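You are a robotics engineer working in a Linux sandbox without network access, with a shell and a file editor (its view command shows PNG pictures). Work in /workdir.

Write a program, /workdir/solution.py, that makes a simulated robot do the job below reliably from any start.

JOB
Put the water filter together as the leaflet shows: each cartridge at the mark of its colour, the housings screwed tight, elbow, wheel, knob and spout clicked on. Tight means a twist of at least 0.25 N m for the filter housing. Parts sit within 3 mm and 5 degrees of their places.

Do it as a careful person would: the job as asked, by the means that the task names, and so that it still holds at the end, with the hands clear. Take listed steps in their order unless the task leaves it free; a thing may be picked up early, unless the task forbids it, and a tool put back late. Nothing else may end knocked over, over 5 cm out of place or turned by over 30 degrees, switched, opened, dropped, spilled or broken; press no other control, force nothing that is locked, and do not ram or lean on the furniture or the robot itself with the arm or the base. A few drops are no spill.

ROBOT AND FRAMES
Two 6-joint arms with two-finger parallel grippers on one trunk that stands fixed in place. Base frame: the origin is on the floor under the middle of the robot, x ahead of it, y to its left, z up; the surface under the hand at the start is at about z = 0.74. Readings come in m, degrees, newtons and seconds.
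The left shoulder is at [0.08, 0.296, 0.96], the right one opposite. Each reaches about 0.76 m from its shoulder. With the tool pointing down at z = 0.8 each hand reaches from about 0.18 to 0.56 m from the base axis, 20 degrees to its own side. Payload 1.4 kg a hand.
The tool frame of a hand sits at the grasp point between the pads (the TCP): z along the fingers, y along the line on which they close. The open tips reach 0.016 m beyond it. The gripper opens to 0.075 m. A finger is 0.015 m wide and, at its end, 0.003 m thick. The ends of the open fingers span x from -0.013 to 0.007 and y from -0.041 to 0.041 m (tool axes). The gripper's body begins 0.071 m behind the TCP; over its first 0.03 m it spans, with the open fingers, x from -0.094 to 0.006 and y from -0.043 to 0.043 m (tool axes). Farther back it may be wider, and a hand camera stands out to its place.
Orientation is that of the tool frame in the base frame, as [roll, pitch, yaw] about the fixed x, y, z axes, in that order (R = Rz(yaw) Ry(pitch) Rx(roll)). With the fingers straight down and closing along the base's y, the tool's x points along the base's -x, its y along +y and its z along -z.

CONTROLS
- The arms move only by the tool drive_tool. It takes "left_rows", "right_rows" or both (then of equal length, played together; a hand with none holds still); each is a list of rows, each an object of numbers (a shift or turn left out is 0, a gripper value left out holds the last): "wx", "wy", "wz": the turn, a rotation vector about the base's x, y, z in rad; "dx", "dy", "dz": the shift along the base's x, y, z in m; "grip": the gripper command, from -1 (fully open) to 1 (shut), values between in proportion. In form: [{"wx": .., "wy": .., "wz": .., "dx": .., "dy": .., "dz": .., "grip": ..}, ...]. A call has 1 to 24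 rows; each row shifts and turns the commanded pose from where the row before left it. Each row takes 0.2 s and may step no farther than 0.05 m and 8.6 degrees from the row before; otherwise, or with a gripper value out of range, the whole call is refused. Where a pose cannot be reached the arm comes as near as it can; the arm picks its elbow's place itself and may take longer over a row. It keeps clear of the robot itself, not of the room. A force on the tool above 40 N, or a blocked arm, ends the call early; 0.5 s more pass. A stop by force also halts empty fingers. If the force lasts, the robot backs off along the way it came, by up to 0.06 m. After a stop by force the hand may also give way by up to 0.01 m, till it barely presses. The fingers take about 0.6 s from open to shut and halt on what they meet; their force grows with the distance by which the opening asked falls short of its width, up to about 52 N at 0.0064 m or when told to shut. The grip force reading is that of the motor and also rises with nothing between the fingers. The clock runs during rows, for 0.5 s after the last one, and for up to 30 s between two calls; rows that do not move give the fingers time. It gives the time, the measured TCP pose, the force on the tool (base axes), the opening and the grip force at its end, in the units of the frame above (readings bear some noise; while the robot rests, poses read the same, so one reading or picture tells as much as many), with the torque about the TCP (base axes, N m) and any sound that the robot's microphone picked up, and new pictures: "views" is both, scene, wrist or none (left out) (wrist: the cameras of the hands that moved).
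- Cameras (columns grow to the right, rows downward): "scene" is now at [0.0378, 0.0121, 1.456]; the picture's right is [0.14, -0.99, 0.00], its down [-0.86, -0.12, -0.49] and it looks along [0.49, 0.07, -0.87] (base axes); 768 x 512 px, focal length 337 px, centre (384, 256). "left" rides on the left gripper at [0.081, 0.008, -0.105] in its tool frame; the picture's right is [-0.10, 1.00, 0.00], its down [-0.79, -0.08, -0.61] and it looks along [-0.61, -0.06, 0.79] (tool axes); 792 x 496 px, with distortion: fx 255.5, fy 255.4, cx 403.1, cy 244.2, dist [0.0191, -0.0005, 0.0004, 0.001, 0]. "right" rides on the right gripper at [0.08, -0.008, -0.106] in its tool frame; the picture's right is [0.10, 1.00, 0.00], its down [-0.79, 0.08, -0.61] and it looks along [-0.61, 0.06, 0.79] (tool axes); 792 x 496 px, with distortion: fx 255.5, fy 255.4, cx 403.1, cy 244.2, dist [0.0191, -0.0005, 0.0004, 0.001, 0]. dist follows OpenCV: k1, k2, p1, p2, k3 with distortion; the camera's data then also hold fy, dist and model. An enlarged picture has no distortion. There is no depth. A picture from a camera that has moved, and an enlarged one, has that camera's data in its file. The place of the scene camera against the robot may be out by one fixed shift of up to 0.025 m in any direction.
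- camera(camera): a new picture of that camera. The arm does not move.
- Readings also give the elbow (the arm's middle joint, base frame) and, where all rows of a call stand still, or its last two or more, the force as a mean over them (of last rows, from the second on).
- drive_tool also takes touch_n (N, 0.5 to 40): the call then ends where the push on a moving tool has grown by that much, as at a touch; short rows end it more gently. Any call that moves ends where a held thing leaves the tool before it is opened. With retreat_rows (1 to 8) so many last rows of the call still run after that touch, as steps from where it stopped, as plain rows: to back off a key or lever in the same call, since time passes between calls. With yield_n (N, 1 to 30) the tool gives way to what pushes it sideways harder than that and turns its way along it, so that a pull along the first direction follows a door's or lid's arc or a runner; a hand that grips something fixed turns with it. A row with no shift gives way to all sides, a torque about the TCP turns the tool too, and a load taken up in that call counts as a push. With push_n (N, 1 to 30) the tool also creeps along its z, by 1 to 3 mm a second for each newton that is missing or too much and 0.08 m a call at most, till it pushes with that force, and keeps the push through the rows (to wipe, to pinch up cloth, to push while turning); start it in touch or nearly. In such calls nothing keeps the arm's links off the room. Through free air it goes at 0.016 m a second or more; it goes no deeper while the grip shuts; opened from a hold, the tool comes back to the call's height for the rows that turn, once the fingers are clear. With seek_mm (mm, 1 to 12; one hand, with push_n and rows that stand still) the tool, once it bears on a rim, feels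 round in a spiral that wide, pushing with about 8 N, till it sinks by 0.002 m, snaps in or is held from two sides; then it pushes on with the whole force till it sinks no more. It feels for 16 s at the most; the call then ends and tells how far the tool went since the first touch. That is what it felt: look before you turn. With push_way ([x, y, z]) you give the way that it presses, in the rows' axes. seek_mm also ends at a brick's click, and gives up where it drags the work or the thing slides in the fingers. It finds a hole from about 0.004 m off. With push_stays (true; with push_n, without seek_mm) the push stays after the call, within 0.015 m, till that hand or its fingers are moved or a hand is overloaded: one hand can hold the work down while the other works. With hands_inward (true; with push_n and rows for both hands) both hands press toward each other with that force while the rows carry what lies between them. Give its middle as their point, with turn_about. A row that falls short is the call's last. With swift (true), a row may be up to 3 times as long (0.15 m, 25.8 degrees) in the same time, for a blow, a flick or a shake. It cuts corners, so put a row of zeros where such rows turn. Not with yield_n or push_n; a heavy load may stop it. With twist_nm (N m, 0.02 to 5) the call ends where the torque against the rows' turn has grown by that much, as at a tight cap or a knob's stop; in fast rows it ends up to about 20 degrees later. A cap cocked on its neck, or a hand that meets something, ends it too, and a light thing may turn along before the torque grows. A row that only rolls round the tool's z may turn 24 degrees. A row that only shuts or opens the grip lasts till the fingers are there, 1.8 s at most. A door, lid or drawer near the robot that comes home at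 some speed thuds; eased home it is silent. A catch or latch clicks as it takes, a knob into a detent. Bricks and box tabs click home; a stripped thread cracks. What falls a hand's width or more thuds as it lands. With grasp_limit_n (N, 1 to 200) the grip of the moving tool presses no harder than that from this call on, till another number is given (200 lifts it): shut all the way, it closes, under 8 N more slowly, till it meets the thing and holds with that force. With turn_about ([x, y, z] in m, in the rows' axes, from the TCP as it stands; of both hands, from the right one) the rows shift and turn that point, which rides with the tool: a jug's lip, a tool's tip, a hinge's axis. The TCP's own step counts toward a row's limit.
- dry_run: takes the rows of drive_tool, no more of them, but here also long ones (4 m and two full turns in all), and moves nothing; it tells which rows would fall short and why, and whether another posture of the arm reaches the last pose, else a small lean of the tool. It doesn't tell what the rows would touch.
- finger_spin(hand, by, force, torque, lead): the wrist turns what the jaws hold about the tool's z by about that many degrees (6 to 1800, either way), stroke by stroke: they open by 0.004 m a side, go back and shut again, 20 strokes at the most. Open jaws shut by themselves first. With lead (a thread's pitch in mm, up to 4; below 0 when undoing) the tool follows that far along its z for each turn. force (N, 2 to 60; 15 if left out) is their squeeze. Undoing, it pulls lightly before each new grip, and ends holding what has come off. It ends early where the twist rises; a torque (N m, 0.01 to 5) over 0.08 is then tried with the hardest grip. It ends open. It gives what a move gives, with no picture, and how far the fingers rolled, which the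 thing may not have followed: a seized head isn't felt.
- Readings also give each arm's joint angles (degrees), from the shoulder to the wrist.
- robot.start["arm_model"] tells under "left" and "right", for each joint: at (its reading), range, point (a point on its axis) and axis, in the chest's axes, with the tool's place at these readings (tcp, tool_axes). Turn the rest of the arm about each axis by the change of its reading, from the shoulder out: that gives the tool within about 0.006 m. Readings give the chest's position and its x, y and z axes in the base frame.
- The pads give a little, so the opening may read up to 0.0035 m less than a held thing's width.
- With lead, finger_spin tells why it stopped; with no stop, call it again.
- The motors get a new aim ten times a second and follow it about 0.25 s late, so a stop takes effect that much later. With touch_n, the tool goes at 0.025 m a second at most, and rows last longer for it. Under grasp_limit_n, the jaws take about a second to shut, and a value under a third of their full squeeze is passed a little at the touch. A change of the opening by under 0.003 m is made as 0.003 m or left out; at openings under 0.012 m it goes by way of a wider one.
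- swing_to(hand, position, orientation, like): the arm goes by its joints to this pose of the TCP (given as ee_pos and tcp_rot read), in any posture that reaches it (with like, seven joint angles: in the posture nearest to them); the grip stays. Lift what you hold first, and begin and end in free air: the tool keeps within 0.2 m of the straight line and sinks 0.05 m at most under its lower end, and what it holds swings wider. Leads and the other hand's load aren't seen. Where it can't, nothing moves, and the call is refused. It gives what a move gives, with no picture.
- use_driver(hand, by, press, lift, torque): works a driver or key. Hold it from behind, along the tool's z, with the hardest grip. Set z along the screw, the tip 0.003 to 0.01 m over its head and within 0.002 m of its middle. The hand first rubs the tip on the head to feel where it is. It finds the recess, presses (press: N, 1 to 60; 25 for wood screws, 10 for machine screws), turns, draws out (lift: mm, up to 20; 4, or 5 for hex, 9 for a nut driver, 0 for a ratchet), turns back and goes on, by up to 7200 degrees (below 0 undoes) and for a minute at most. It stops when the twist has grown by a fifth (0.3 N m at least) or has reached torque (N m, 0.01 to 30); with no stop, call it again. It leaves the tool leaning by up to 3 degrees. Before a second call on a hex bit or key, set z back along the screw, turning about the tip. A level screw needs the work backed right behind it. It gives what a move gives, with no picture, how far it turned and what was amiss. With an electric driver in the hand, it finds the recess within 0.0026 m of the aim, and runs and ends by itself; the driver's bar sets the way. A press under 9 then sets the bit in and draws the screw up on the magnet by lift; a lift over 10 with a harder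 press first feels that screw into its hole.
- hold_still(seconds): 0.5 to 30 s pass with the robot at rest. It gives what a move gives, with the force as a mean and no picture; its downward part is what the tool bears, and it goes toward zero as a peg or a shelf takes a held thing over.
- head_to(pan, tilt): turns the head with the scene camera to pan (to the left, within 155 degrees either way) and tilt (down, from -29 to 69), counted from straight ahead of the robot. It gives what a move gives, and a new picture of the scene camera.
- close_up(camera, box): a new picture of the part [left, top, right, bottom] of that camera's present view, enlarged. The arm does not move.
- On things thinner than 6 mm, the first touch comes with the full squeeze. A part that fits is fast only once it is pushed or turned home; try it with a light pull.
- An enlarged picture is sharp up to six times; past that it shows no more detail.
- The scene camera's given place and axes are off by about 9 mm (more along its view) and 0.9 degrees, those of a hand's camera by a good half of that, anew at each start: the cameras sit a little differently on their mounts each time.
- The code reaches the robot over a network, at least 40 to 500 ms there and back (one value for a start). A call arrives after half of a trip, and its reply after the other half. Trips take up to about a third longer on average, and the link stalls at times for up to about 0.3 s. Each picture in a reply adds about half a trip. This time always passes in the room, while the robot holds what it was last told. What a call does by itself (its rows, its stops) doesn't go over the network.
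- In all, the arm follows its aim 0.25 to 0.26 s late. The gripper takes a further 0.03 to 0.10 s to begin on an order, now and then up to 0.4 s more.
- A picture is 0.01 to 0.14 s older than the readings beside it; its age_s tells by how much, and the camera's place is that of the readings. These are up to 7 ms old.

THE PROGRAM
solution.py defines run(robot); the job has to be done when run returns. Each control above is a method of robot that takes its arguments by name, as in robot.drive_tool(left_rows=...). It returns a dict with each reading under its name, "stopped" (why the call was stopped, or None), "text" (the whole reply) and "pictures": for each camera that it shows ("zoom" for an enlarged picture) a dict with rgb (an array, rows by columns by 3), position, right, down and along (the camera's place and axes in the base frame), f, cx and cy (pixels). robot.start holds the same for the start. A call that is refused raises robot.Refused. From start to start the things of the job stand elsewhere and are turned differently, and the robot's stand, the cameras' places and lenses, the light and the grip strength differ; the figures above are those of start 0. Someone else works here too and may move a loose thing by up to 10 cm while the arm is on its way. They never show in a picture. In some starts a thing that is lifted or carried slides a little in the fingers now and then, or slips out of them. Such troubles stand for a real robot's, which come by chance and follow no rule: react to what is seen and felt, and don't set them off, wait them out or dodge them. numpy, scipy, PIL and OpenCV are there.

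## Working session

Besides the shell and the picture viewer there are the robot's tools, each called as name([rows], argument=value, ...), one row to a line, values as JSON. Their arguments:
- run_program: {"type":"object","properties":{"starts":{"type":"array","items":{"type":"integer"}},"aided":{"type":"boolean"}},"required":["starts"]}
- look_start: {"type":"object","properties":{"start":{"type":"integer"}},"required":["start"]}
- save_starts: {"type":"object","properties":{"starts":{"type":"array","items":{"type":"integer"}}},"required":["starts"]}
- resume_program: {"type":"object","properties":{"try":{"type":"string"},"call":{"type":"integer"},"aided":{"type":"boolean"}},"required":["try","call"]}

Start 0 reads:
time_s: 0.0
left_ee_pos: [0.3137, 0.241, 1.0255]
left_tcp_rot: [179.9, 0.1, -179.9]
left_ft_force: [-0.4, -0.4, 0.2]
left_ft_torque: [0.0, -0.01, -0.02]
left_gripper_width: 0.075
left_gripper_force: 0.0
left_joint angles: [11.3, 7.6, 0.0, 86.1, 86.2, 90.1, 11.4]
left_elbow: [0.114, 0.2889, 1.222]
right_ee_pos: [0.2684, -0.0511, 0.9691]
right_tcp_rot: [-180.0, 0.0, -179.9]
right_ft_force: [-0.3, 0.1, 0.1]
right_ft_torque: [0.02, 0.02, 0.01]
right_gripper_width: 0.075
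right_gripper_force: 0.0
right_joint angles: [44.6, 18.1, 0.0, 86.0, 75.9, 90.0, 44.6]
right_elbow: [0.1328, -0.228, 1.2108]
chest position: [-0.0, 0.0, 0.9599]
chest axes: [[1.0, 0.0004, 0.0], [-0.0004, 1.0, 0.0], [0.0, 0.0, 1.0]]
head pan, tilt: [8.2, 60.5]
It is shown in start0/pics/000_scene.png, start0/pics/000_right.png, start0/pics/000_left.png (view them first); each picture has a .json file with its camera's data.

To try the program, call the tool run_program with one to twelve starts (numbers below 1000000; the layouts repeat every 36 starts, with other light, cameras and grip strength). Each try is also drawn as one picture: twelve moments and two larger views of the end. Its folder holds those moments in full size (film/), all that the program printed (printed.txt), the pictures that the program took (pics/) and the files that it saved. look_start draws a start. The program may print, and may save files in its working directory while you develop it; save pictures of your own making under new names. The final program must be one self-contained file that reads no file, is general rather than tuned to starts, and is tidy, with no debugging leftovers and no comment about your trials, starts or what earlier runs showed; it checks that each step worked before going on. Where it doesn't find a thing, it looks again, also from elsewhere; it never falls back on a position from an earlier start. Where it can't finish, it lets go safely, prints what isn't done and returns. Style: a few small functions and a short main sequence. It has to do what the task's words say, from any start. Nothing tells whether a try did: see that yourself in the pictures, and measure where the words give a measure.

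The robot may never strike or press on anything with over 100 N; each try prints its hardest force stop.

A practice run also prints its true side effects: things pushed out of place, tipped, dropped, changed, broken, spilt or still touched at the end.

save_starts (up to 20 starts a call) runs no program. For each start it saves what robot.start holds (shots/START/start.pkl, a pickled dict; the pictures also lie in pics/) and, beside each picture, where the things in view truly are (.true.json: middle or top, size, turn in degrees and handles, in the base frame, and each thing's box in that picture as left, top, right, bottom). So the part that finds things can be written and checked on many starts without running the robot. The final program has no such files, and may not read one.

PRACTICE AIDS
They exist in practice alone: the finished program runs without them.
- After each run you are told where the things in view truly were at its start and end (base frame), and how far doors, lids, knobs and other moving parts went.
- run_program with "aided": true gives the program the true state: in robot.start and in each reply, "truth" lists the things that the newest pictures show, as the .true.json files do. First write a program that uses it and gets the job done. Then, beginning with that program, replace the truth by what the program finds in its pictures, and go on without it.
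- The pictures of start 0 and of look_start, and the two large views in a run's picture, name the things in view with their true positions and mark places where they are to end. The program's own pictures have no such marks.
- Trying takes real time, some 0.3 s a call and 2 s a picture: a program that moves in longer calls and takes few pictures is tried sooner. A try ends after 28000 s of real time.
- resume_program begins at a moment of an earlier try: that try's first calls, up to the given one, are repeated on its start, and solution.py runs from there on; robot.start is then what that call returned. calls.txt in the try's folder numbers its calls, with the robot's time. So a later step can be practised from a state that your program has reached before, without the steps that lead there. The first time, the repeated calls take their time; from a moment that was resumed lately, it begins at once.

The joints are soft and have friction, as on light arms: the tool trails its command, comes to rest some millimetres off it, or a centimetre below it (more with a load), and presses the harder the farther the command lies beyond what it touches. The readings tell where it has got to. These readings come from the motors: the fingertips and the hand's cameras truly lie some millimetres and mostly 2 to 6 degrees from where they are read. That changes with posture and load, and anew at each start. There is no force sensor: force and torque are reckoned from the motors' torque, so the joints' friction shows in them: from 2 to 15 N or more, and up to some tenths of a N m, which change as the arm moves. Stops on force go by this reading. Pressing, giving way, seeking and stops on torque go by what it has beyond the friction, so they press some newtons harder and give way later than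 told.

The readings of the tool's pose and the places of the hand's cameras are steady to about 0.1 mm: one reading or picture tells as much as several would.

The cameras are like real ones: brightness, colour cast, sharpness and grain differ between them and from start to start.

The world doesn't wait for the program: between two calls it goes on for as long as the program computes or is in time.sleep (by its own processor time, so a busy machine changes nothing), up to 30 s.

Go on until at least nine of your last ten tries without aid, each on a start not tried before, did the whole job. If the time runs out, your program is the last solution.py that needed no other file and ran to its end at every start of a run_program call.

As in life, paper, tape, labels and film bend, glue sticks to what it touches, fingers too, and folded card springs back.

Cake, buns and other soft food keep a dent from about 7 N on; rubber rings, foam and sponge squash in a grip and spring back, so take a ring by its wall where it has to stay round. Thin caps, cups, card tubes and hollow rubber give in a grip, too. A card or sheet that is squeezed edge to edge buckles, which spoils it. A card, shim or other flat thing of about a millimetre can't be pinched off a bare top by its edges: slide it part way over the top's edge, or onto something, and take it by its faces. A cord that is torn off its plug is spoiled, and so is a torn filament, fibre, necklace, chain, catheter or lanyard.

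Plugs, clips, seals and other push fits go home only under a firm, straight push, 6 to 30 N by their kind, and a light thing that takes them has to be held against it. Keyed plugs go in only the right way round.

```bash
cd /workdir; ls -laR . | head -50; cat start0/pics/*.json; nproc; free -g; python3 -c "import cv2,scipy,numpy;print(cv2.__version__,scipy.__version__,numpy.__version__)"; pip list 2>/dev/null
```

```text
.:
total 16
drwxr-xr-x  4 agent agent 4096 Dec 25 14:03 .
drwxr-xr-x 22 root  root  4096 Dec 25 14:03 ..
drwxr-xr-x  2 agent agent 4096 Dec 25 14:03 pics
drwxr-xr-x  3 agent agent 4096 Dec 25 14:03 start0

./pics:
total 8
drwxr-xr-x 2 agent agent 4096 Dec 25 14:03 .
drwxr-xr-x 4 agent agent 4096 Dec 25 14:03 ..

./start0:
total 12
drwxr-xr-x 3 agent agent 4096 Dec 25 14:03 .
drwxr-xr-x 4 agent agent 4096 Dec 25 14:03 ..
drwxr-xr-x 2 agent agent 4096 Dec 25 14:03 pics

./start0/pics:
total 1708
drwxr-xr-x 2 agent agent   4096 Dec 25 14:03 .
drwxr-xr-x 3 agent agent   4096 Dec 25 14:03 ..
-rw-r--r-- 1 agent agent    275 Jan  1  1970 000_left.json
-rw-r--r-- 1 agent agent 591982 Jan  1  1970 000_left.png
-rw-r--r-- 1 agent agent    274 Jan  1  1970 000_right.json
-rw-r--r-- 1 agent agent 522034 Jan  1  1970 000_right.png
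-rw-r--r-- 1 agent agent    196 Jan  1  1970 000_scene.json
-rw-r--r-- 1 agent agent 607344 Jan  1  1970 000_scene.png
{"position": [0.2331, 0.2483, 1.1312], "right": [0.0953, 0.9954, 0.0036], "down": [0.7859, -0.0774, 0.6136], "along": [0.6111, -0.0556, -0.7896], "f": 255.5, "cx": 403.1, "cy": 244.2, "fy": 255.4, "dist": [0.0191, -0.0005, 0.0004, 0.001, 0], "model": "radial", "age_s": 0.08}{"position": [0.1884, -0.0581, 1.0759], "right": [-0.0988, 0.9951, 0.0019], "down": [0.7871, 0.0771, 0.612], "along": [0.6089, 0.062, -0.7909], "f": 255.5, "cx": 403.1, "cy": 244.2, "fy": 255.4, "dist": [0.0191, -0.0005, 0.0004, 0.001, 0], "model": "radial", "age_s": 0.104}{"position": [0.0378, 0.0121, 1.456], "right": [0.1425, -0.9898, 0.0], "down": [-0.8616, -0.124, -0.4921], "along": [0.4871, 0.0701, -0.8705], "f": 337.2, "cx": 384.0, "cy": 256.0, "age_s": 0.082}2
               total        used        free      shared  buff/cache   available
Mem:               3           0           3           0           0           3
Swap:              0           0           0
4.12.0 1.16.1 2.3.5
```

View /workdir/start0/pics/000_scene.png

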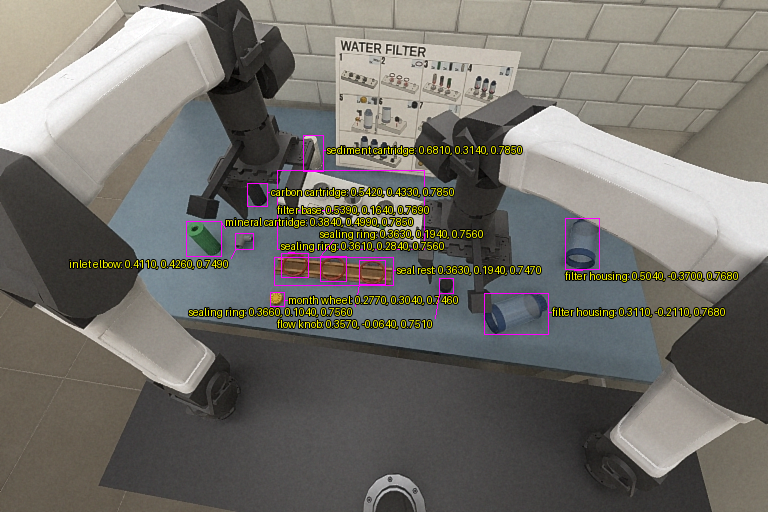

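View /workdir/start0/pics/000_right.png

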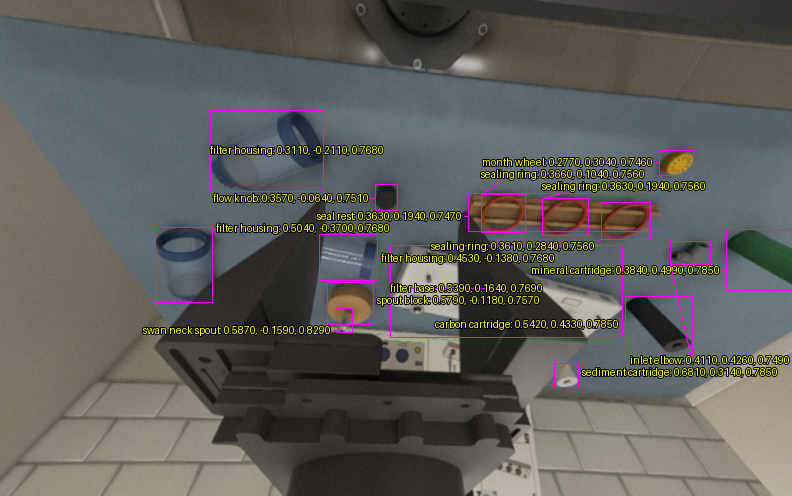

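View /workdir/start0/pics/000_left.png

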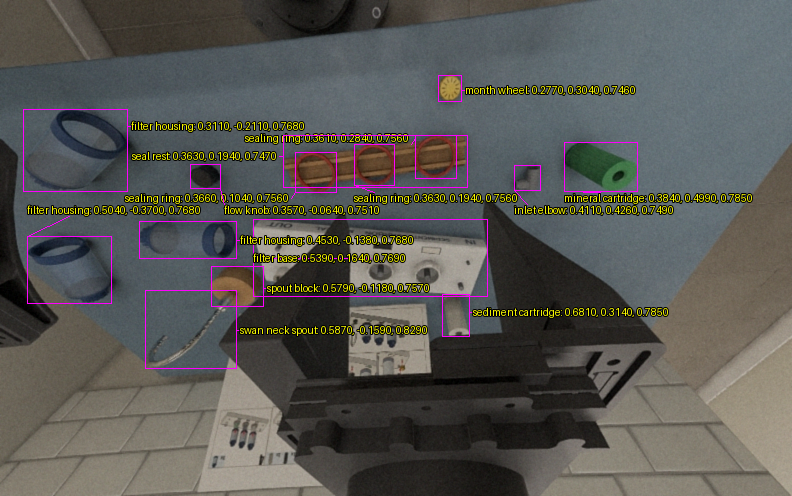

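save_starts(starts=[0,1,2,3,4,5,6,7,8,9,10,11,12,13,14,15,16,17])

```text
shots/0: start.pkl, pics/000_scene.true.json, pics/000_right.true.json, pics/000_left.true.json
shots/1: start.pkl, pics/000_scene.true.json, pics/000_right.true.json, pics/000_left.true.json
shots/2: start.pkl, pics/000_scene.true.json, pics/000_right.true.json, pics/000_left.true.json
shots/3: start.pkl, pics/000_scene.true.json, pics/000_right.true.json, pics/000_left.true.json
shots/4: start.pkl, pics/000_scene.true.json, pics/000_right.true.json, pics/000_left.true.json
shots/5: start.pkl, pics/000_scene.true.json, pics/000_right.true.json, pics/000_left.true.json
shots/6: start.pkl, pics/000_scene.true.json, pics/000_right.true.json, pics/000_left.true.json
shots/7: start.pkl, pics/000_scene.true.json, pics/000_right.true.json, pics/000_left.true.json
shots/8: start.pkl, pics/000_scene.true.json, pics/000_right.true.json, pics/000_left.true.json
shots/9: start.pkl, pics/000_scene.true.json, pics/000_right.true.json, pics/000_left.true.json
shots/10: start.pkl, pics/000_scene.true.json, pics/000_right.true.json, pics/000_left.true.json
shots/11: start.pkl, pics/000_scene.true.json, pics/000_right.true.json, pics/000_left.true.json
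shots/12: start.pkl, pics/000_scene.true.json, pics/000_right.true.json, pics/000_left.true.json
shots/13: start.pkl, pics/000_scene.true.json, pics/000_right.true.json, pics/000_left.true.json
shots/14: start.pkl, pics/000_scene.true.json, pics/000_right.true.json, pics/000_left.true.json
shots/15: start.pkl, pics/000_scene.true.json, pics/000_right.true.json, pics/000_left.true.json
shots/16: start.pkl, pics/000_scene.true.json, pics/000_right.true.json, pics/000_left.true.json
shots/17: start.pkl, pics/000_scene.true.json, pics/000_right.true.json, pics/000_left.true.json
```

```bash
cd /workdir; ls -R shots | head -30; cat shots/0/pics/*scene*.true.json; python3 -c "
import pickle
s=pickle.load(open('shots/0/start.pkl','rb'))
for k,v in s.items():
    if k!='pictures': print(k,':',v)
print(s['pictures']['left'].keys())
"; which gcc g++ cc; python3 --version; python3 -c "import matplotlib" ; python3 -c "import torch"; python3 -c "import sklearn"; python3 -c "import numba"
```

```text
shots:
0
1
10
11
12
13
14
15
16
17
2
3
4
5
6
7
8
9

shots/0:
pics
start.pkl

shots/0/pics:
000_left.json
000_left.png
000_left.true.json
000_right.json
000_right.png
{"time_s": 0.0, "things": [{"name": "filter base", "centre": [0.539, 0.164, 0.769], "size": [0.4, 0.12, 0.059], "yaw": -102.0, "tilt": 0, "foot_top_z": [0.74, 0.799], "box": [277, 170, 424, 249]}, {"name": "sealing ring", "centre": [0.361, 0.284, 0.756], "size": [0.058, 0.058, 0.004], "yaw": -88.0, "tilt": 0, "foot_top_z": [0.754, 0.758], "box": [281, 253, 308, 277]}, {"name": "sediment cartridge", "centre": [0.681, 0.314, 0.785], "size": [0.037, 0.037, 0.09], "yaw": 174.0, "tilt": 0, "foot_top_z": [0.74, 0.83], "box": [303, 135, 323, 171]}, {"name": "sealing ring", "centre": [0.363, 0.194, 0.756], "size": [0.058, 0.058, 0.004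], "yaw": -88.0, "tilt": 0, "foot_top_z": [0.754, 0.758], "box": [320, 256, 346, 281]}, {"name": "carbon cartridge", "centre": [0.542, 0.433, 0.785], "size": [0.037, 0.037, 0.09], "yaw": 151.0, "tilt": 0, "foot_top_z": [0.74, 0.83], "box": [247, 183, 267, 206]}, {"name": "sealing ring", "centre": [0.366, 0.104, 0.756], "size": [0.058, 0.058, 0.004], "yaw": -88.0, "tilt": 0, "foot_top_z": [0.754, 0.758], "box": [359, 260, 385, 284]}, {"name": "mineral cartridge", "centre": [0.384, 0.499, 0.785], "size": [0.037, 0.037, 0.09], "yaw": 166.0, "tilt": 0, "foot_top_z": [0.74, 0.83], "box": [186, 221, 221, 256]}, {"name": "filter housing", "centre": [0.453, -0.138, 0.768], "size": [0.057, 0.057, 0.12], "yaw": -99.0, "tilt": 90, "foot_top_z": [0.739, 0.797]}, {"name": "filter housing", "centre": [0.311, -0.211, 0.768], "size": [0.057, 0.057, 0.12], "yaw": -63.0, "tilt": 90, "foot_top_z": [0.739, 0.797], "box": [484, 293, 548, 334]}, {"name": "filter housing", "centre": [0.504, -0.37, 0.768], "size": [0.057, 0.057, 0.12], "yaw": -15.0, "tilt": 90, "foot_top_z": [0.739, 0.797], "box": [565, 218, 599, 269]}, {"name": "inlet elbow", "centre": [0.411, 0.426, 0.749], "size": [0.034, 0.019, 0.034], "yaw": 93.0, "tilt": 90, "foot_top_z": [0.738, 0.76], "box": [235, 233, 253, 249]}, {"name": "month wheel", "centre": [0.277, 0.304, 0.746], "size": [0.028, 0.028, 0.013], "yaw": 21.0, "tilt": 0, "foot_top_z": [0.74, 0.753], "box": [270, 292, 284, 306]}, {"name": "flow knob", "centre": [0.357, -0.064, 0.751], "size": [0.03, 0.03, 0.022], "yaw": -175.0, "tilt": 0, "foot_top_z": [0.74, 0.762], "box": [439, 278, 453, 293]}, {"name": "swan neck spout", "centre": [0.587, -0.159, 0.829], "size": [0.018, 0.093, 0.17], "yaw": 11.0, "tilt": 4, "foot_top_z": [0.741, 0.917]}, {"name": "seal rest", "centre":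 [0.363, 0.194, 0.747], "size": [0.27, 0.044, 0.014], "yaw": -88.0, "tilt": 0, "foot_top_z": [0.74, 0.754], "box": [274, 257, 393, 285]}, {"name": "spout block", "centre": [0.579, -0.118, 0.757], "size": [0.08, 0.08, 0.034], "yaw": -79.0, "tilt": 0, "foot_top_z": [0.74, 0.774]}]}stopped : None
text : time_s: 0.0
left_ee_pos: [0.3137, 0.241, 1.0255]
left_tcp_rot: [179.9, 0.1, -179.9]
left_ft_force: [-0.4, -0.4, 0.2]
left_ft_torque: [0.0, -0.01, -0.02]
left_gripper_width: 0.075
left_gripper_force: 0.0
left_joint angles: [11.3, 7.6, 0.0, 86.1, 86.2, 90.1, 11.4]
left_elbow: [0.114, 0.2889, 1.222]
right_ee_pos: [0.2684, -0.0511, 0.9691]
right_tcp_rot: [-180.0, 0.0, -179.9]
right_ft_force: [-0.3, 0.1, 0.1]
right_ft_torque: [0.02, 0.02, 0.01]
right_gripper_width: 0.075
right_gripper_force: 0.0
right_joint angles: [44.6, 18.1, 0.0, 86.0, 75.9, 90.0, 44.6]
right_elbow: [0.1328, -0.228, 1.2108]
chest position: [-0.0, 0.0, 0.9599]
chest axes: [[1.0, 0.0004, 0.0], [-0.0004, 1.0, 0.0], [0.0, 0.0, 1.0]]
head pan, tilt: [8.2, 60.5]
time_s : 0.0
left_ee_pos : [0.3137, 0.241, 1.0255]
left_tcp_rot : [179.9, 0.1, -179.9]
left_ft_force : [-0.4, -0.4, 0.2]
left_ft_torque : [0.0, -0.01, -0.02]
left_gripper_width : 0.075
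left_gripper_force : 0.0
left_joint angles : [11.3, 7.6, 0.0, 86.1, 86.2, 90.1, 11.4]
left_elbow : [0.114, 0.2889, 1.222]
right_ee_pos : [0.2684, -0.0511, 0.9691]
right_tcp_rot : [-180.0, 0.0, -179.9]
right_ft_force : [-0.3, 0.1, 0.1]
right_ft_torque : [0.02, 0.02, 0.01]
right_gripper_width : 0.075
right_gripper_force : 0.0
right_joint angles : [44.6, 18.1, 0.0, 86.0, 75.9, 90.0, 44.6]
right_elbow : [0.1328, -0.228, 1.2108]
chest position : [-0.0, 0.0, 0.9599]
chest axes : [[1.0, 0.0004, 0.0], [-0.0004, 1.0, 0.0], [0.0, 0.0, 1.0]]
head pan, tilt : [8.2, 60.5]
arm_model : {'left': {'at': [11.29, 7.57, 0.0, 86.12, 86.21, 90.14, 11.37], 'range': [[-148.0, 173.0], [-88.0, 118.0], [0.0, 0.0], [2.0, 175.0], [-88.0, 88.0], [2.0, 178.0], [-118.0, 118.0]], 'point': [[0.06, 0.3, -0.0409], [0.0796, 0.2961, 0.0], [0.0796, 0.2961, 0.0], [0.1137, 0.2892, 0.2617], [0.3572, 0.2406, 0.3058], [0.3961, 0.2329, 0.2319], [0.3575, 0.2407, 0.1965]], 'axis': [[0.0, 0.0, -1.0], [0.1958, 0.9806, 0.0], [0.0, 0.0, 0.0], [0.1958, 0.9806, 0.0], [0.1958, 0.9806, 0.0], [0.9806, -0.1958, 0.0019], [-0.0024, -0.0021, 1.0]], 'slides': [False, False, False, False, False, False, False], 'tcp': [0.3138, 0.2409, 0.0654], 'tool_axes': [[-1.0, -0.0013, -0.0024], [-0.0013, 1.0, 0.0021], [0.0024, 0.0021, -1.0]]}, 'right': {'at': [44.61, 18.08, 0.0, 86.04, 75.86, 89.97, 44.58], 'range': [[-148.0, 173.0], [-88.0, 118.0], [0.0, 0.0], [2.0, 175.0], [-88.0, 88.0], [2.0, 178.0], [-118.0, 118.0]], 'point': [[0.06, -0.3, -0.0409], [0.0742, -0.2859, 0.0], [0.0742, -0.2859, 0.0], [0.1325, -0.2284, 0.251], [0.3121, -0.0513, 0.2494], [0.3403, -0.0235, 0.1754], [0.3122, -0.0513, 0.1401]], 'axis': [[0.0, 0.0, 1.0], [-0.7022, 0.7119, 0.0], [0.0, 0.0, 0.0], [-0.7022, 0.7119, 0.0], [-0.7022, 0.7119, 0.0], [-0.7119, -0.7022, -0.0005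], [-0.0001, 0.0008, -1.0]], 'slides': [False, False, False, False, False, False, False], 'tcp': [0.2681, -0.0512, 0.0091], 'tool_axes': [[-1.0, -0.0005, 0.0001], [-0.0005, 1.0, 0.0008], [-0.0001, 0.0008, -1.0]]}}
dict_keys(['position', 'right', 'down', 'along', 'f', 'cx', 'cy', 'fy', 'dist', 'model', 'age_s', 'rgb'])
Python 3.13.15which: no gcc in (/usr/local/sbin:/usr/local/bin:/usr/sbin:/usr/bin:/sbin:/bin)
which: no g++ in (/usr/local/sbin:/usr/local/bin:/usr/sbin:/usr/bin:/sbin:/bin)
which: no cc in (/usr/local/sbin:/usr/local/bin:/usr/sbin:/usr/bin:/sbin:/bin)
Traceback (most recent call last):
  File "<string>", line 1, in <module>
    import matplotlib
ModuleNotFoundError: No module named 'matplotlib'
Traceback (most recent call last):
  File "<string>", line 1, in <module>
    import torch
ModuleNotFoundError: No module named 'torch'
Traceback (most recent call last):
  File "<string>", line 1, in <module>
    import sklearn
ModuleNotFoundError: No module named 'sklearn'
Traceback (most recent call last):
  File "<string>", line 1, in <module>
    import numba
ModuleNotFoundError: No module named 'numba'
```

```bash
cd /workdir; mkdir -p tmp; cat > tmp/mont.py <<'E'
import sys,cv2,numpy as np
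def mont(files,out,cols=2,scale=1.0):
    ims=[cv2.imread(f) if isinstance(f,str) else f for f in files]
    h=max(i.shape[0] for i in ims);w=max(i.shape[1] for i in ims)
    rows=(len(ims)+cols-1)//cols
    M=np.zeros((rows*h,cols*w,3),np.uint8)
    for k,i in enumerate(ims):
        M[(k//cols)*h:(k//cols)*h+i.shape[0],(k%cols)*w:(k%cols)*w+i.shape[1]]=i
    if scale!=1: M=cv2.resize(M,None,fx=scale,fy=scale,interpolation=cv2.INTER_AREA if scale<1 else cv2.INTER_CUBIC)
    cv2.imwrite(out,M)
if __name__=='__main__':
    mont(sys.argv[4:],sys.argv[1],int(sys.argv[2]),float(sys.argv[3]))
E
python3 tmp/mont.py tmp/m.png 2 1 shots/{1,2,3,4,5,6}/pics/000_scene.png
python3 - <<'E'
import json,pickle
for s in range(18):
    T={}
    best=[]
    for c in ['scene','left','right']:
        t=json.load(open(f'/workdir/shots/{s}/pics/000_{c}.true.json'))['things']
        for x in t:
            T[(x['name'],tuple(x['centre']))]=x
    st=pickle.load(open(f'/workdir/shots/{s}/start.pkl','rb'))
    print('---',s,st['left_ee_pos'],st['right_ee_pos'],st['chest position'],st['head pan, tilt'],len(T))
    if s<6:
      for x in sorted(T.values(),key=lambda x:x['name']): print('  ',x['name'],x['centre'],x['size'],x['yaw'],x['tilt'])
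E
```

```text
--- 0 [0.3137, 0.241, 1.0255] [0.2684, -0.0511, 0.9691] [-0.0, 0.0, 0.9599] [8.2, 60.5] 16
   carbon cartridge [0.542, 0.433, 0.785] [0.037, 0.037, 0.09] 151.0 0
   filter base [0.539, 0.164, 0.769] [0.4, 0.12, 0.059] -102.0 0
   filter housing [0.453, -0.138, 0.768] [0.057, 0.057, 0.12] -99.0 90
   filter housing [0.311, -0.211, 0.768] [0.057, 0.057, 0.12] -63.0 90
   filter housing [0.504, -0.37, 0.768] [0.057, 0.057, 0.12] -15.0 90
   flow knob [0.357, -0.064, 0.751] [0.03, 0.03, 0.022] -175.0 0
   inlet elbow [0.411, 0.426, 0.749] [0.034, 0.019, 0.034] 93.0 90
   mineral cartridge [0.384, 0.499, 0.785] [0.037, 0.037, 0.09] 166.0 0
   month wheel [0.277, 0.304, 0.746] [0.028, 0.028, 0.013] 21.0 0
   seal rest [0.363, 0.194, 0.747] [0.27, 0.044, 0.014] -88.0 0
   sealing ring [0.361, 0.284, 0.756] [0.058, 0.058, 0.004] -88.0 0
   sealing ring [0.363, 0.194, 0.756] [0.058, 0.058, 0.004] -88.0 0
   sealing ring [0.366, 0.104, 0.756] [0.058, 0.058, 0.004] -88.0 0
   sediment cartridge [0.681, 0.314, 0.785] [0.037, 0.037, 0.09] 174.0 0
   spout block [0.579, -0.118, 0.757] [0.08, 0.08, 0.034] -79.0 0
   swan neck spout [0.587, -0.159, 0.829] [0.018, 0.093, 0.17] 11.0 4
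--- 1 [0.3268, 0.2197, 0.9702] [0.2666, -0.0589, 0.9706] [-0.0001, -0.0001, 0.9601] [12.4, 60.8] 16
   carbon cartridge [0.606, 0.408, 0.785] [0.037, 0.037, 0.09] -69.0 0
   filter base [0.595, 0.123, 0.769] [0.4, 0.12, 0.059] 99.0 0
   filter housing [0.419, -0.092, 0.768] [0.057, 0.057, 0.12] -11.0 90
   filter housing [0.314, -0.239, 0.768] [0.057, 0.057, 0.12] 95.0 90
   filter housing [0.465, -0.212, 0.768] [0.057, 0.057, 0.12] 91.0 90
   flow knob [0.319, 0.057, 0.751] [0.03, 0.03, 0.022] 145.0 0
   inlet elbow [0.358, 0.401, 0.749] [0.034, 0.019, 0.034] 28.0 90
   mineral cartridge [0.36, 0.534, 0.785] [0.037, 0.037, 0.09] 111.0 0
   month wheel [0.319, 0.3, 0.746] [0.028, 0.028, 0.013] -91.0 0
   seal rest [0.417, 0.117, 0.747] [0.27, 0.044, 0.014] -94.0 0
   sealing ring [0.423, 0.206, 0.756] [0.058, 0.058, 0.004] -94.0 0
   sealing ring [0.417, 0.117, 0.756] [0.058, 0.058, 0.004] -94.0 0
   sealing ring [0.411, 0.027, 0.756] [0.058, 0.058, 0.004] -94.0 0
   sediment cartridge [0.403, 0.329, 0.785] [0.037, 0.037, 0.09] 64.0 0
   spout block [0.58, -0.204, 0.757] [0.08, 0.08, 0.034] -81.0 0
   swan neck spout [0.586, -0.246, 0.829] [0.018, 0.093, 0.17] 9.0 4
--- 2 [0.3173, 0.2352, 1.0272] [0.2666, -0.0609, 0.9696] [-0.0001, 0.0001, 0.96] [0.8, 56.5] 16
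   carbon cartridge [0.616, 0.415, 0.785] [0.037, 0.037, 0.09] -62.0 0
   filter base [0.534, 0.142, 0.769] [0.4, 0.12, 0.059] -84.0 0
   filter housing [0.485, -0.13, 0.768] [0.057, 0.057, 0.12] 165.0 90
   filter housing [0.325, -0.348, 0.768] [0.057, 0.057, 0.12] 163.0 90
   filter housing [0.548, -0.315, 0.768] [0.057, 0.057, 0.12] 140.0 90
   flow knob [0.317, 0.035, 0.751] [0.03, 0.03, 0.022] -40.0 0
   inlet elbow [0.359, 0.351, 0.749] [0.034, 0.019, 0.034] 9.0 90
   mineral cartridge [0.445, 0.558, 0.785] [0.037, 0.037, 0.09] 61.0 0
   month wheel [0.401, 0.27, 0.746] [0.028, 0.028, 0.013] 48.0 0
   seal rest [0.383, 0.09, 0.747] [0.27, 0.044, 0.014] -88.0 0
   sealing ring [0.381, 0.18, 0.756] [0.058, 0.058, 0.004] -88.0 0
   sealing ring [0.383, 0.09, 0.756] [0.058, 0.058, 0.004] -88.0 0
   sealing ring [0.386, 0.001, 0.756] [0.058, 0.058, 0.004] -88.0 0
   sediment cartridge [0.497, 0.437, 0.785] [0.037, 0.037, 0.09] -1.0 0
   spout block [0.641, -0.169, 0.757] [0.08, 0.08, 0.034] -69.0 0
   swan neck spout [0.656, -0.209, 0.829] [0.018, 0.093, 0.17] 21.0 4
--- 3 [0.2896, 0.4208, 0.9682] [0.3143, -0.2401, 1.0057] [-0.0001, 0.0001, 0.9599] [-8.7, 60.7] 16
   carbon cartridge [0.658, 0.319, 0.785] [0.037, 0.037, 0.09] 18.0 0
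   filter base [0.534, -0.054, 0.769] [0.4, 0.12, 0.059] -90.0 0
   filter housing [0.475, -0.373, 0.768] [0.057, 0.057, 0.12] 94.0 90
   filter housing [0.256, -0.481, 0.768] [0.057, 0.057, 0.12] 69.0 90
   filter housing [0.5, -0.515, 0.768] [0.057, 0.057, 0.12] -9.0 90
   flow knob [0.314, -0.235, 0.751] [0.03, 0.03, 0.022] -50.0 0
   inlet elbow [0.435, 0.301, 0.749] [0.034, 0.019, 0.034] 80.0 90
   mineral cartridge [0.434, 0.369, 0.785] [0.037, 0.037, 0.09] 78.0 0
   month wheel [0.381, 0.269, 0.746] [0.028, 0.028, 0.013] -148.0 0
   seal rest [0.303, -0.031, 0.747] [0.27, 0.044, 0.014] -102.0 0
   sealing ring [0.321, 0.057, 0.756] [0.058, 0.058, 0.004] -102.0 0
   sealing ring [0.303, -0.031, 0.756] [0.058, 0.058, 0.004] -102.0 0
   sealing ring [0.285, -0.119, 0.756] [0.058, 0.058, 0.004] -102.0 0
   sediment cartridge [0.398, 0.162, 0.785] [0.037, 0.037, 0.09] -159.0 0
   spout block [0.599, -0.374, 0.757] [0.08, 0.08, 0.034] -65.0 0
   swan neck spout [0.617, -0.413, 0.829] [0.018, 0.093, 0.17] 25.0 4
--- 4 [0.3083, 0.2462, 1.0063] [0.2726, -0.0171, 0.9689] [-0.0001, -0.0, 0.9599] [16.6, 63.6] 16
   carbon cartridge [0.364, 0.493, 0.785] [0.037, 0.037, 0.09] 157.0 0
   filter base [0.487, 0.159, 0.769] [0.4, 0.12, 0.059] -93.0 0
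   filter housing [0.368, -0.03, 0.8] [0.057, 0.057, 0.12] -95.0 0
   filter housing [0.271, -0.291, 0.768] [0.057, 0.057, 0.12] -176.0 90
   filter housing [0.275, -0.171, 0.768] [0.057, 0.057, 0.12] 149.0 90
   flow knob [0.293, -0.066, 0.751] [0.03, 0.03, 0.022] -48.0 0
   inlet elbow [0.349, 0.272, 0.749] [0.034, 0.019, 0.034] -138.0 90
   mineral cartridge [0.366, 0.569, 0.785] [0.037, 0.037, 0.09] -3.0 0
   month wheel [0.324, 0.372, 0.746] [0.028, 0.028, 0.013] -90.0 0
   seal rest [0.24, 0.119, 0.747] [0.27, 0.044, 0.014] -92.0 0
   sealing ring [0.243, 0.209, 0.756] [0.058, 0.058, 0.004] -92.0 0
   sealing ring [0.24, 0.119, 0.756] [0.058, 0.058, 0.004] -92.0 0
   sealing ring [0.237, 0.029, 0.756] [0.058, 0.058, 0.004] -92.0 0
   sediment cartridge [0.465, 0.428, 0.785] [0.037, 0.037, 0.09] -130.0 0
   spout block [0.523, -0.184, 0.757] [0.08, 0.08, 0.034] -54.0 0
   swan neck spout [0.548, -0.218, 0.829] [0.018, 0.093, 0.17] 36.0 4
--- 5 [0.2765, 0.4458, 0.9692] [0.2995, -0.1459, 1.0251] [0.0, 0.0002, 0.9601] [-8.1, 54.7] 15
   carbon cartridge [0.688, 0.443, 0.785] [0.037, 0.037, 0.09] -141.0 0
   filter base [0.591, -0.002, 0.769] [0.4, 0.12, 0.059] -75.0 0
   filter housing [0.542, -0.295, 0.8] [0.057, 0.057, 0.12] -87.0 0
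   filter housing [0.38, -0.418, 0.768] [0.057, 0.057, 0.12] -161.0 90
   filter housing [0.51, -0.431, 0.768] [0.057, 0.057, 0.12] -70.0 90
   flow knob [0.397, -0.254, 0.751] [0.03, 0.03, 0.022] -50.0 0
   inlet elbow [0.65, 0.269, 0.749] [0.034, 0.019, 0.034] -35.0 90
   mineral cartridge [0.478, 0.399, 0.785] [0.037, 0.037, 0.09] -86.0 0
   month wheel [0.436, 0.317, 0.746] [0.028, 0.028, 0.013] 10.0 0
   seal rest [0.404, 0.035, 0.747] [0.27, 0.044, 0.014] -92.0 0
   sealing ring [0.407, 0.125, 0.756] [0.058, 0.058, 0.004] -92.0 0
   sealing ring [0.404, 0.035, 0.756] [0.058, 0.058, 0.004] -92.0 0
   sealing ring [0.4, -0.055, 0.756] [0.058, 0.058, 0.004] -92.0 0
   sediment cartridge [0.698, 0.33, 0.785] [0.037, 0.037, 0.09] -166.0 0
   swan neck spout [0.646, -0.32, 0.829] [0.018, 0.093, 0.17] -36.0 4
--- 6 [0.3215, 0.0967, 0.97] [0.3428, -0.1959, 0.9705] [0.0002, 0.0, 0.9599] [-11.4, 56.8] 16
--- 7 [0.3175, 0.103, 0.9707] [0.2985, -0.1483, 0.9706] [0.0, -0.0001, 0.9599] [-14.8, 59.8] 16
--- 8 [0.3414, 0.1979, 0.9705] [0.3171, -0.1022, 0.9706] [-0.0, -0.0003, 0.9601] [-1.3, 58.4] 16
--- 9 [0.3269, 0.2685, 0.9708] [0.2705, -0.0417, 0.9703] [0.0002, 0.0001, 0.96] [4.3, 57.5] 15
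--- 10 [0.3143, 0.3098, 0.9979] [0.273, -0.0098, 0.9695] [-0.0001, 0.0, 0.9601] [10.5, 61.0] 16
--- 11 [0.2407, 0.4925, 1.0024] [0.2677, -0.0481, 0.9945] [0.0, 0.0001, 0.9601] [4.8, 56.0] 15
--- 12 [0.3199, 0.0949, 0.971] [0.3368, -0.2069, 0.9705] [-0.0001, 0.0, 0.9599] [-3.5, 57.3] 16
--- 13 [0.3268, 0.2264, 0.9713] [0.3185, -0.1007, 0.9704] [0.0001, -0.0001, 0.9599] [0.6, 57.9] 16
--- 14 [0.2603, 0.0802, 0.9938] [0.3084, -0.132, 0.9722] [0.0, -0.0002, 0.9599] [-0.6, 57.1] 16
--- 15 [0.2785, 0.1843, 1.0061] [0.2806, -0.4343, 1.0142] [0.0002, 0.0, 0.9601] [8.8, 61.0] 15
--- 16 [0.2694, 0.4504, 1.0051] [0.2528, -0.1009, 1.0254] [-0.0001, 0.0001, 0.96] [-4.3, 57.2] 15
--- 17 [0.2838, 0.43, 1.0042] [0.2978, -0.1511, 0.9696] [-0.0001, 0.0002, 0.9601] [-8.5, 55.1] 16
```

View /workdir/tmp/m.png

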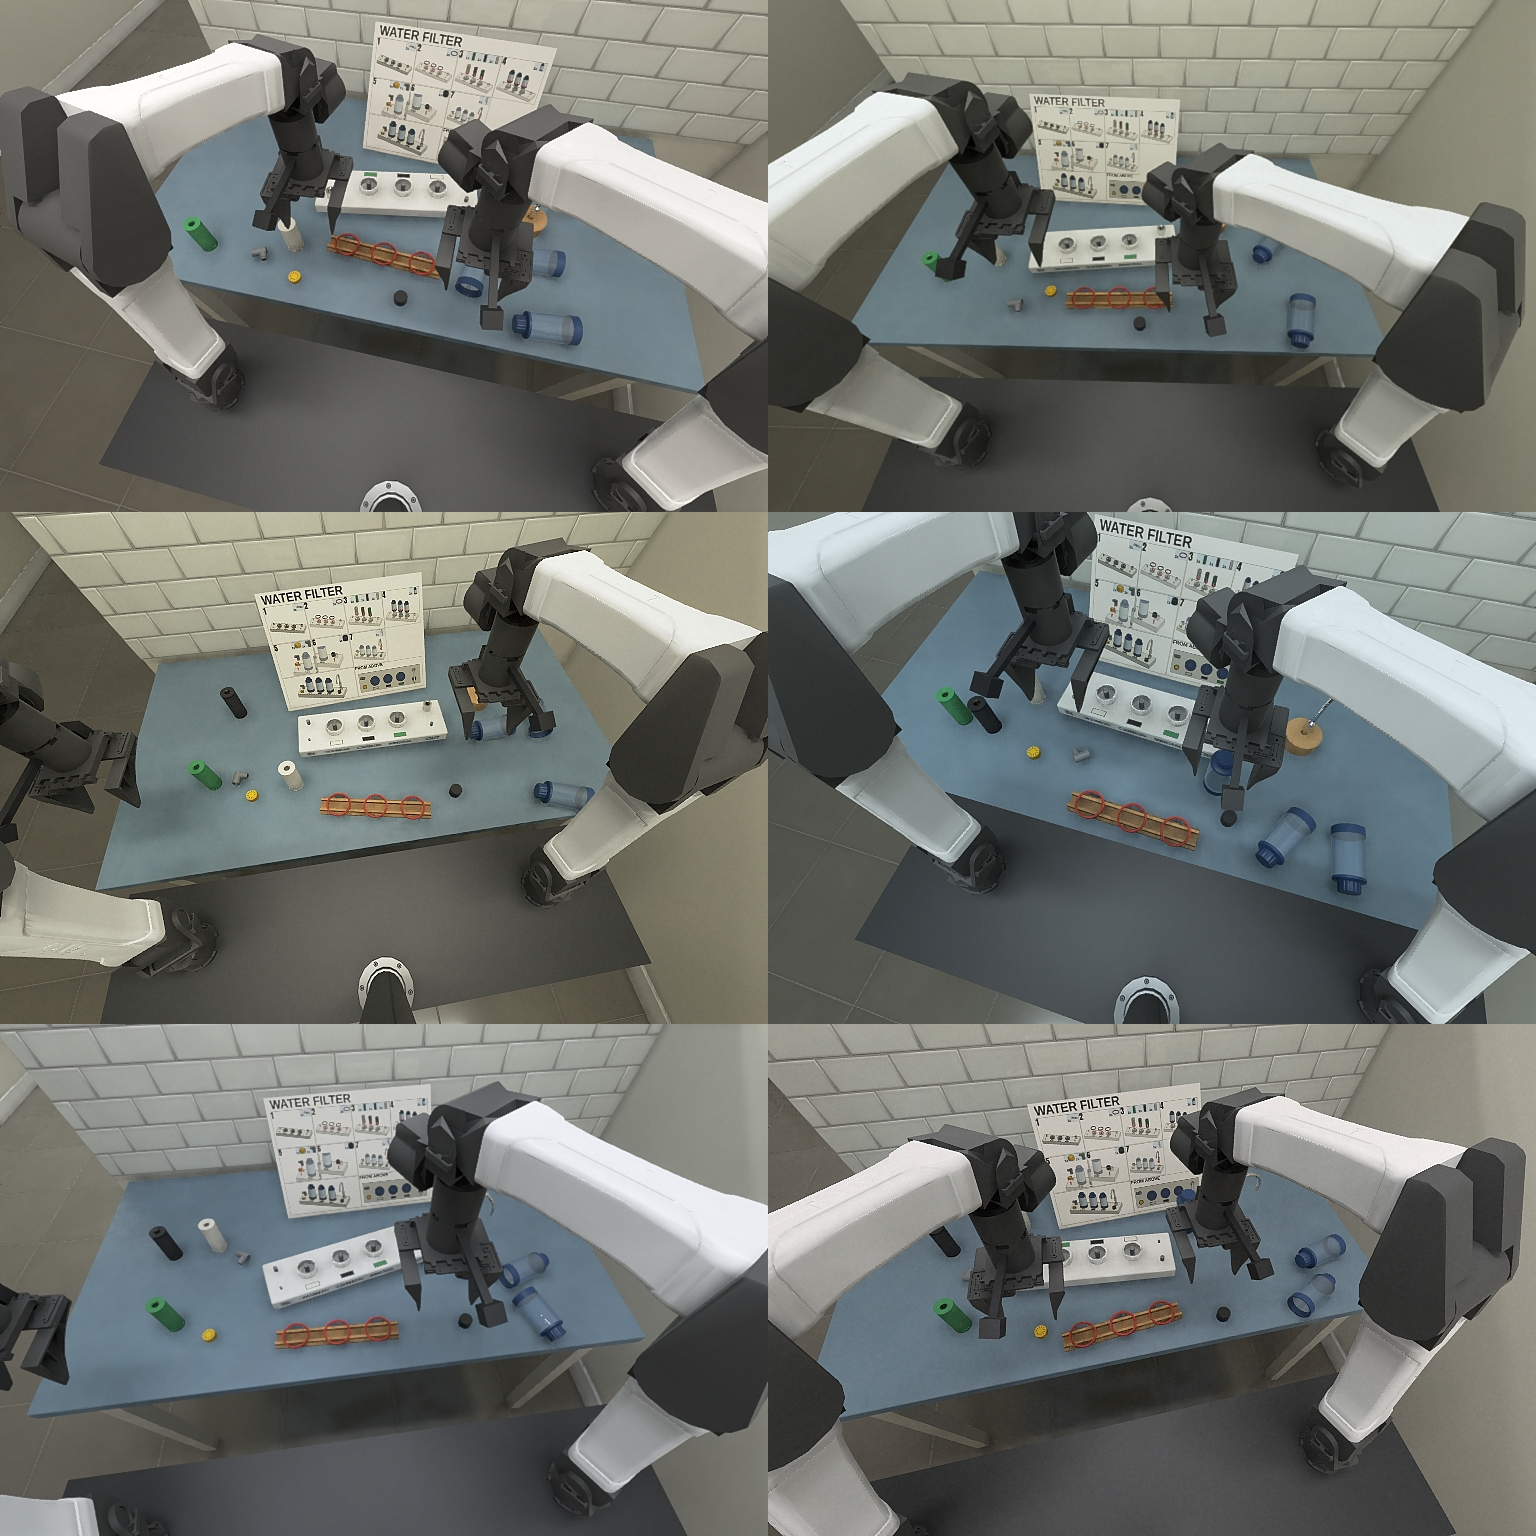

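save_starts(starts=[18,19,20,21,22,23,24,25,26,27,28,29,30,31,32,33,34,35])

```text
shots/18: start.pkl, pics/000_scene.true.json, pics/000_right.true.json, pics/000_left.true.json
shots/19: start.pkl, pics/000_scene.true.json, pics/000_right.true.json, pics/000_left.true.json
shots/20: start.pkl, pics/000_scene.true.json, pics/000_right.true.json, pics/000_left.true.json
shots/21: start.pkl, pics/000_scene.true.json, pics/000_right.true.json, pics/000_left.true.json
shots/22: start.pkl, pics/000_scene.true.json, pics/000_right.true.json, pics/000_left.true.json
shots/23: start.pkl, pics/000_scene.true.json, pics/000_right.true.json, pics/000_left.true.json
shots/24: start.pkl, pics/000_scene.true.json, pics/000_right.true.json, pics/000_left.true.json
shots/25: start.pkl, pics/000_scene.true.json, pics/000_right.true.json, pics/000_left.true.json
shots/26: start.pkl, pics/000_scene.true.json, pics/000_right.true.json, pics/000_left.true.json
shots/27: start.pkl, pics/000_scene.true.json, pics/000_right.true.json, pics/000_left.true.json
shots/28: start.pkl, pics/000_scene.true.json, pics/000_right.true.json, pics/000_left.true.json
shots/29: start.pkl, pics/000_scene.true.json, pics/000_right.true.json, pics/000_left.true.json
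shots/30: start.pkl, pics/000_scene.true.json, pics/000_right.true.json, pics/000_left.true.json
shots/31: start.pkl, pics/000_scene.true.json, pics/000_right.true.json, pics/000_left.true.json
shots/32: start.pkl, pics/000_scene.true.json, pics/000_right.true.json, pics/000_left.true.json
shots/33: start.pkl, pics/000_scene.true.json, pics/000_right.true.json, pics/000_left.true.json
shots/34: start.pkl, pics/000_scene.true.json, pics/000_right.true.json, pics/000_left.true.json
shots/35: start.pkl, pics/000_scene.true.json, pics/000_right.true.json, pics/000_left.true.json
```

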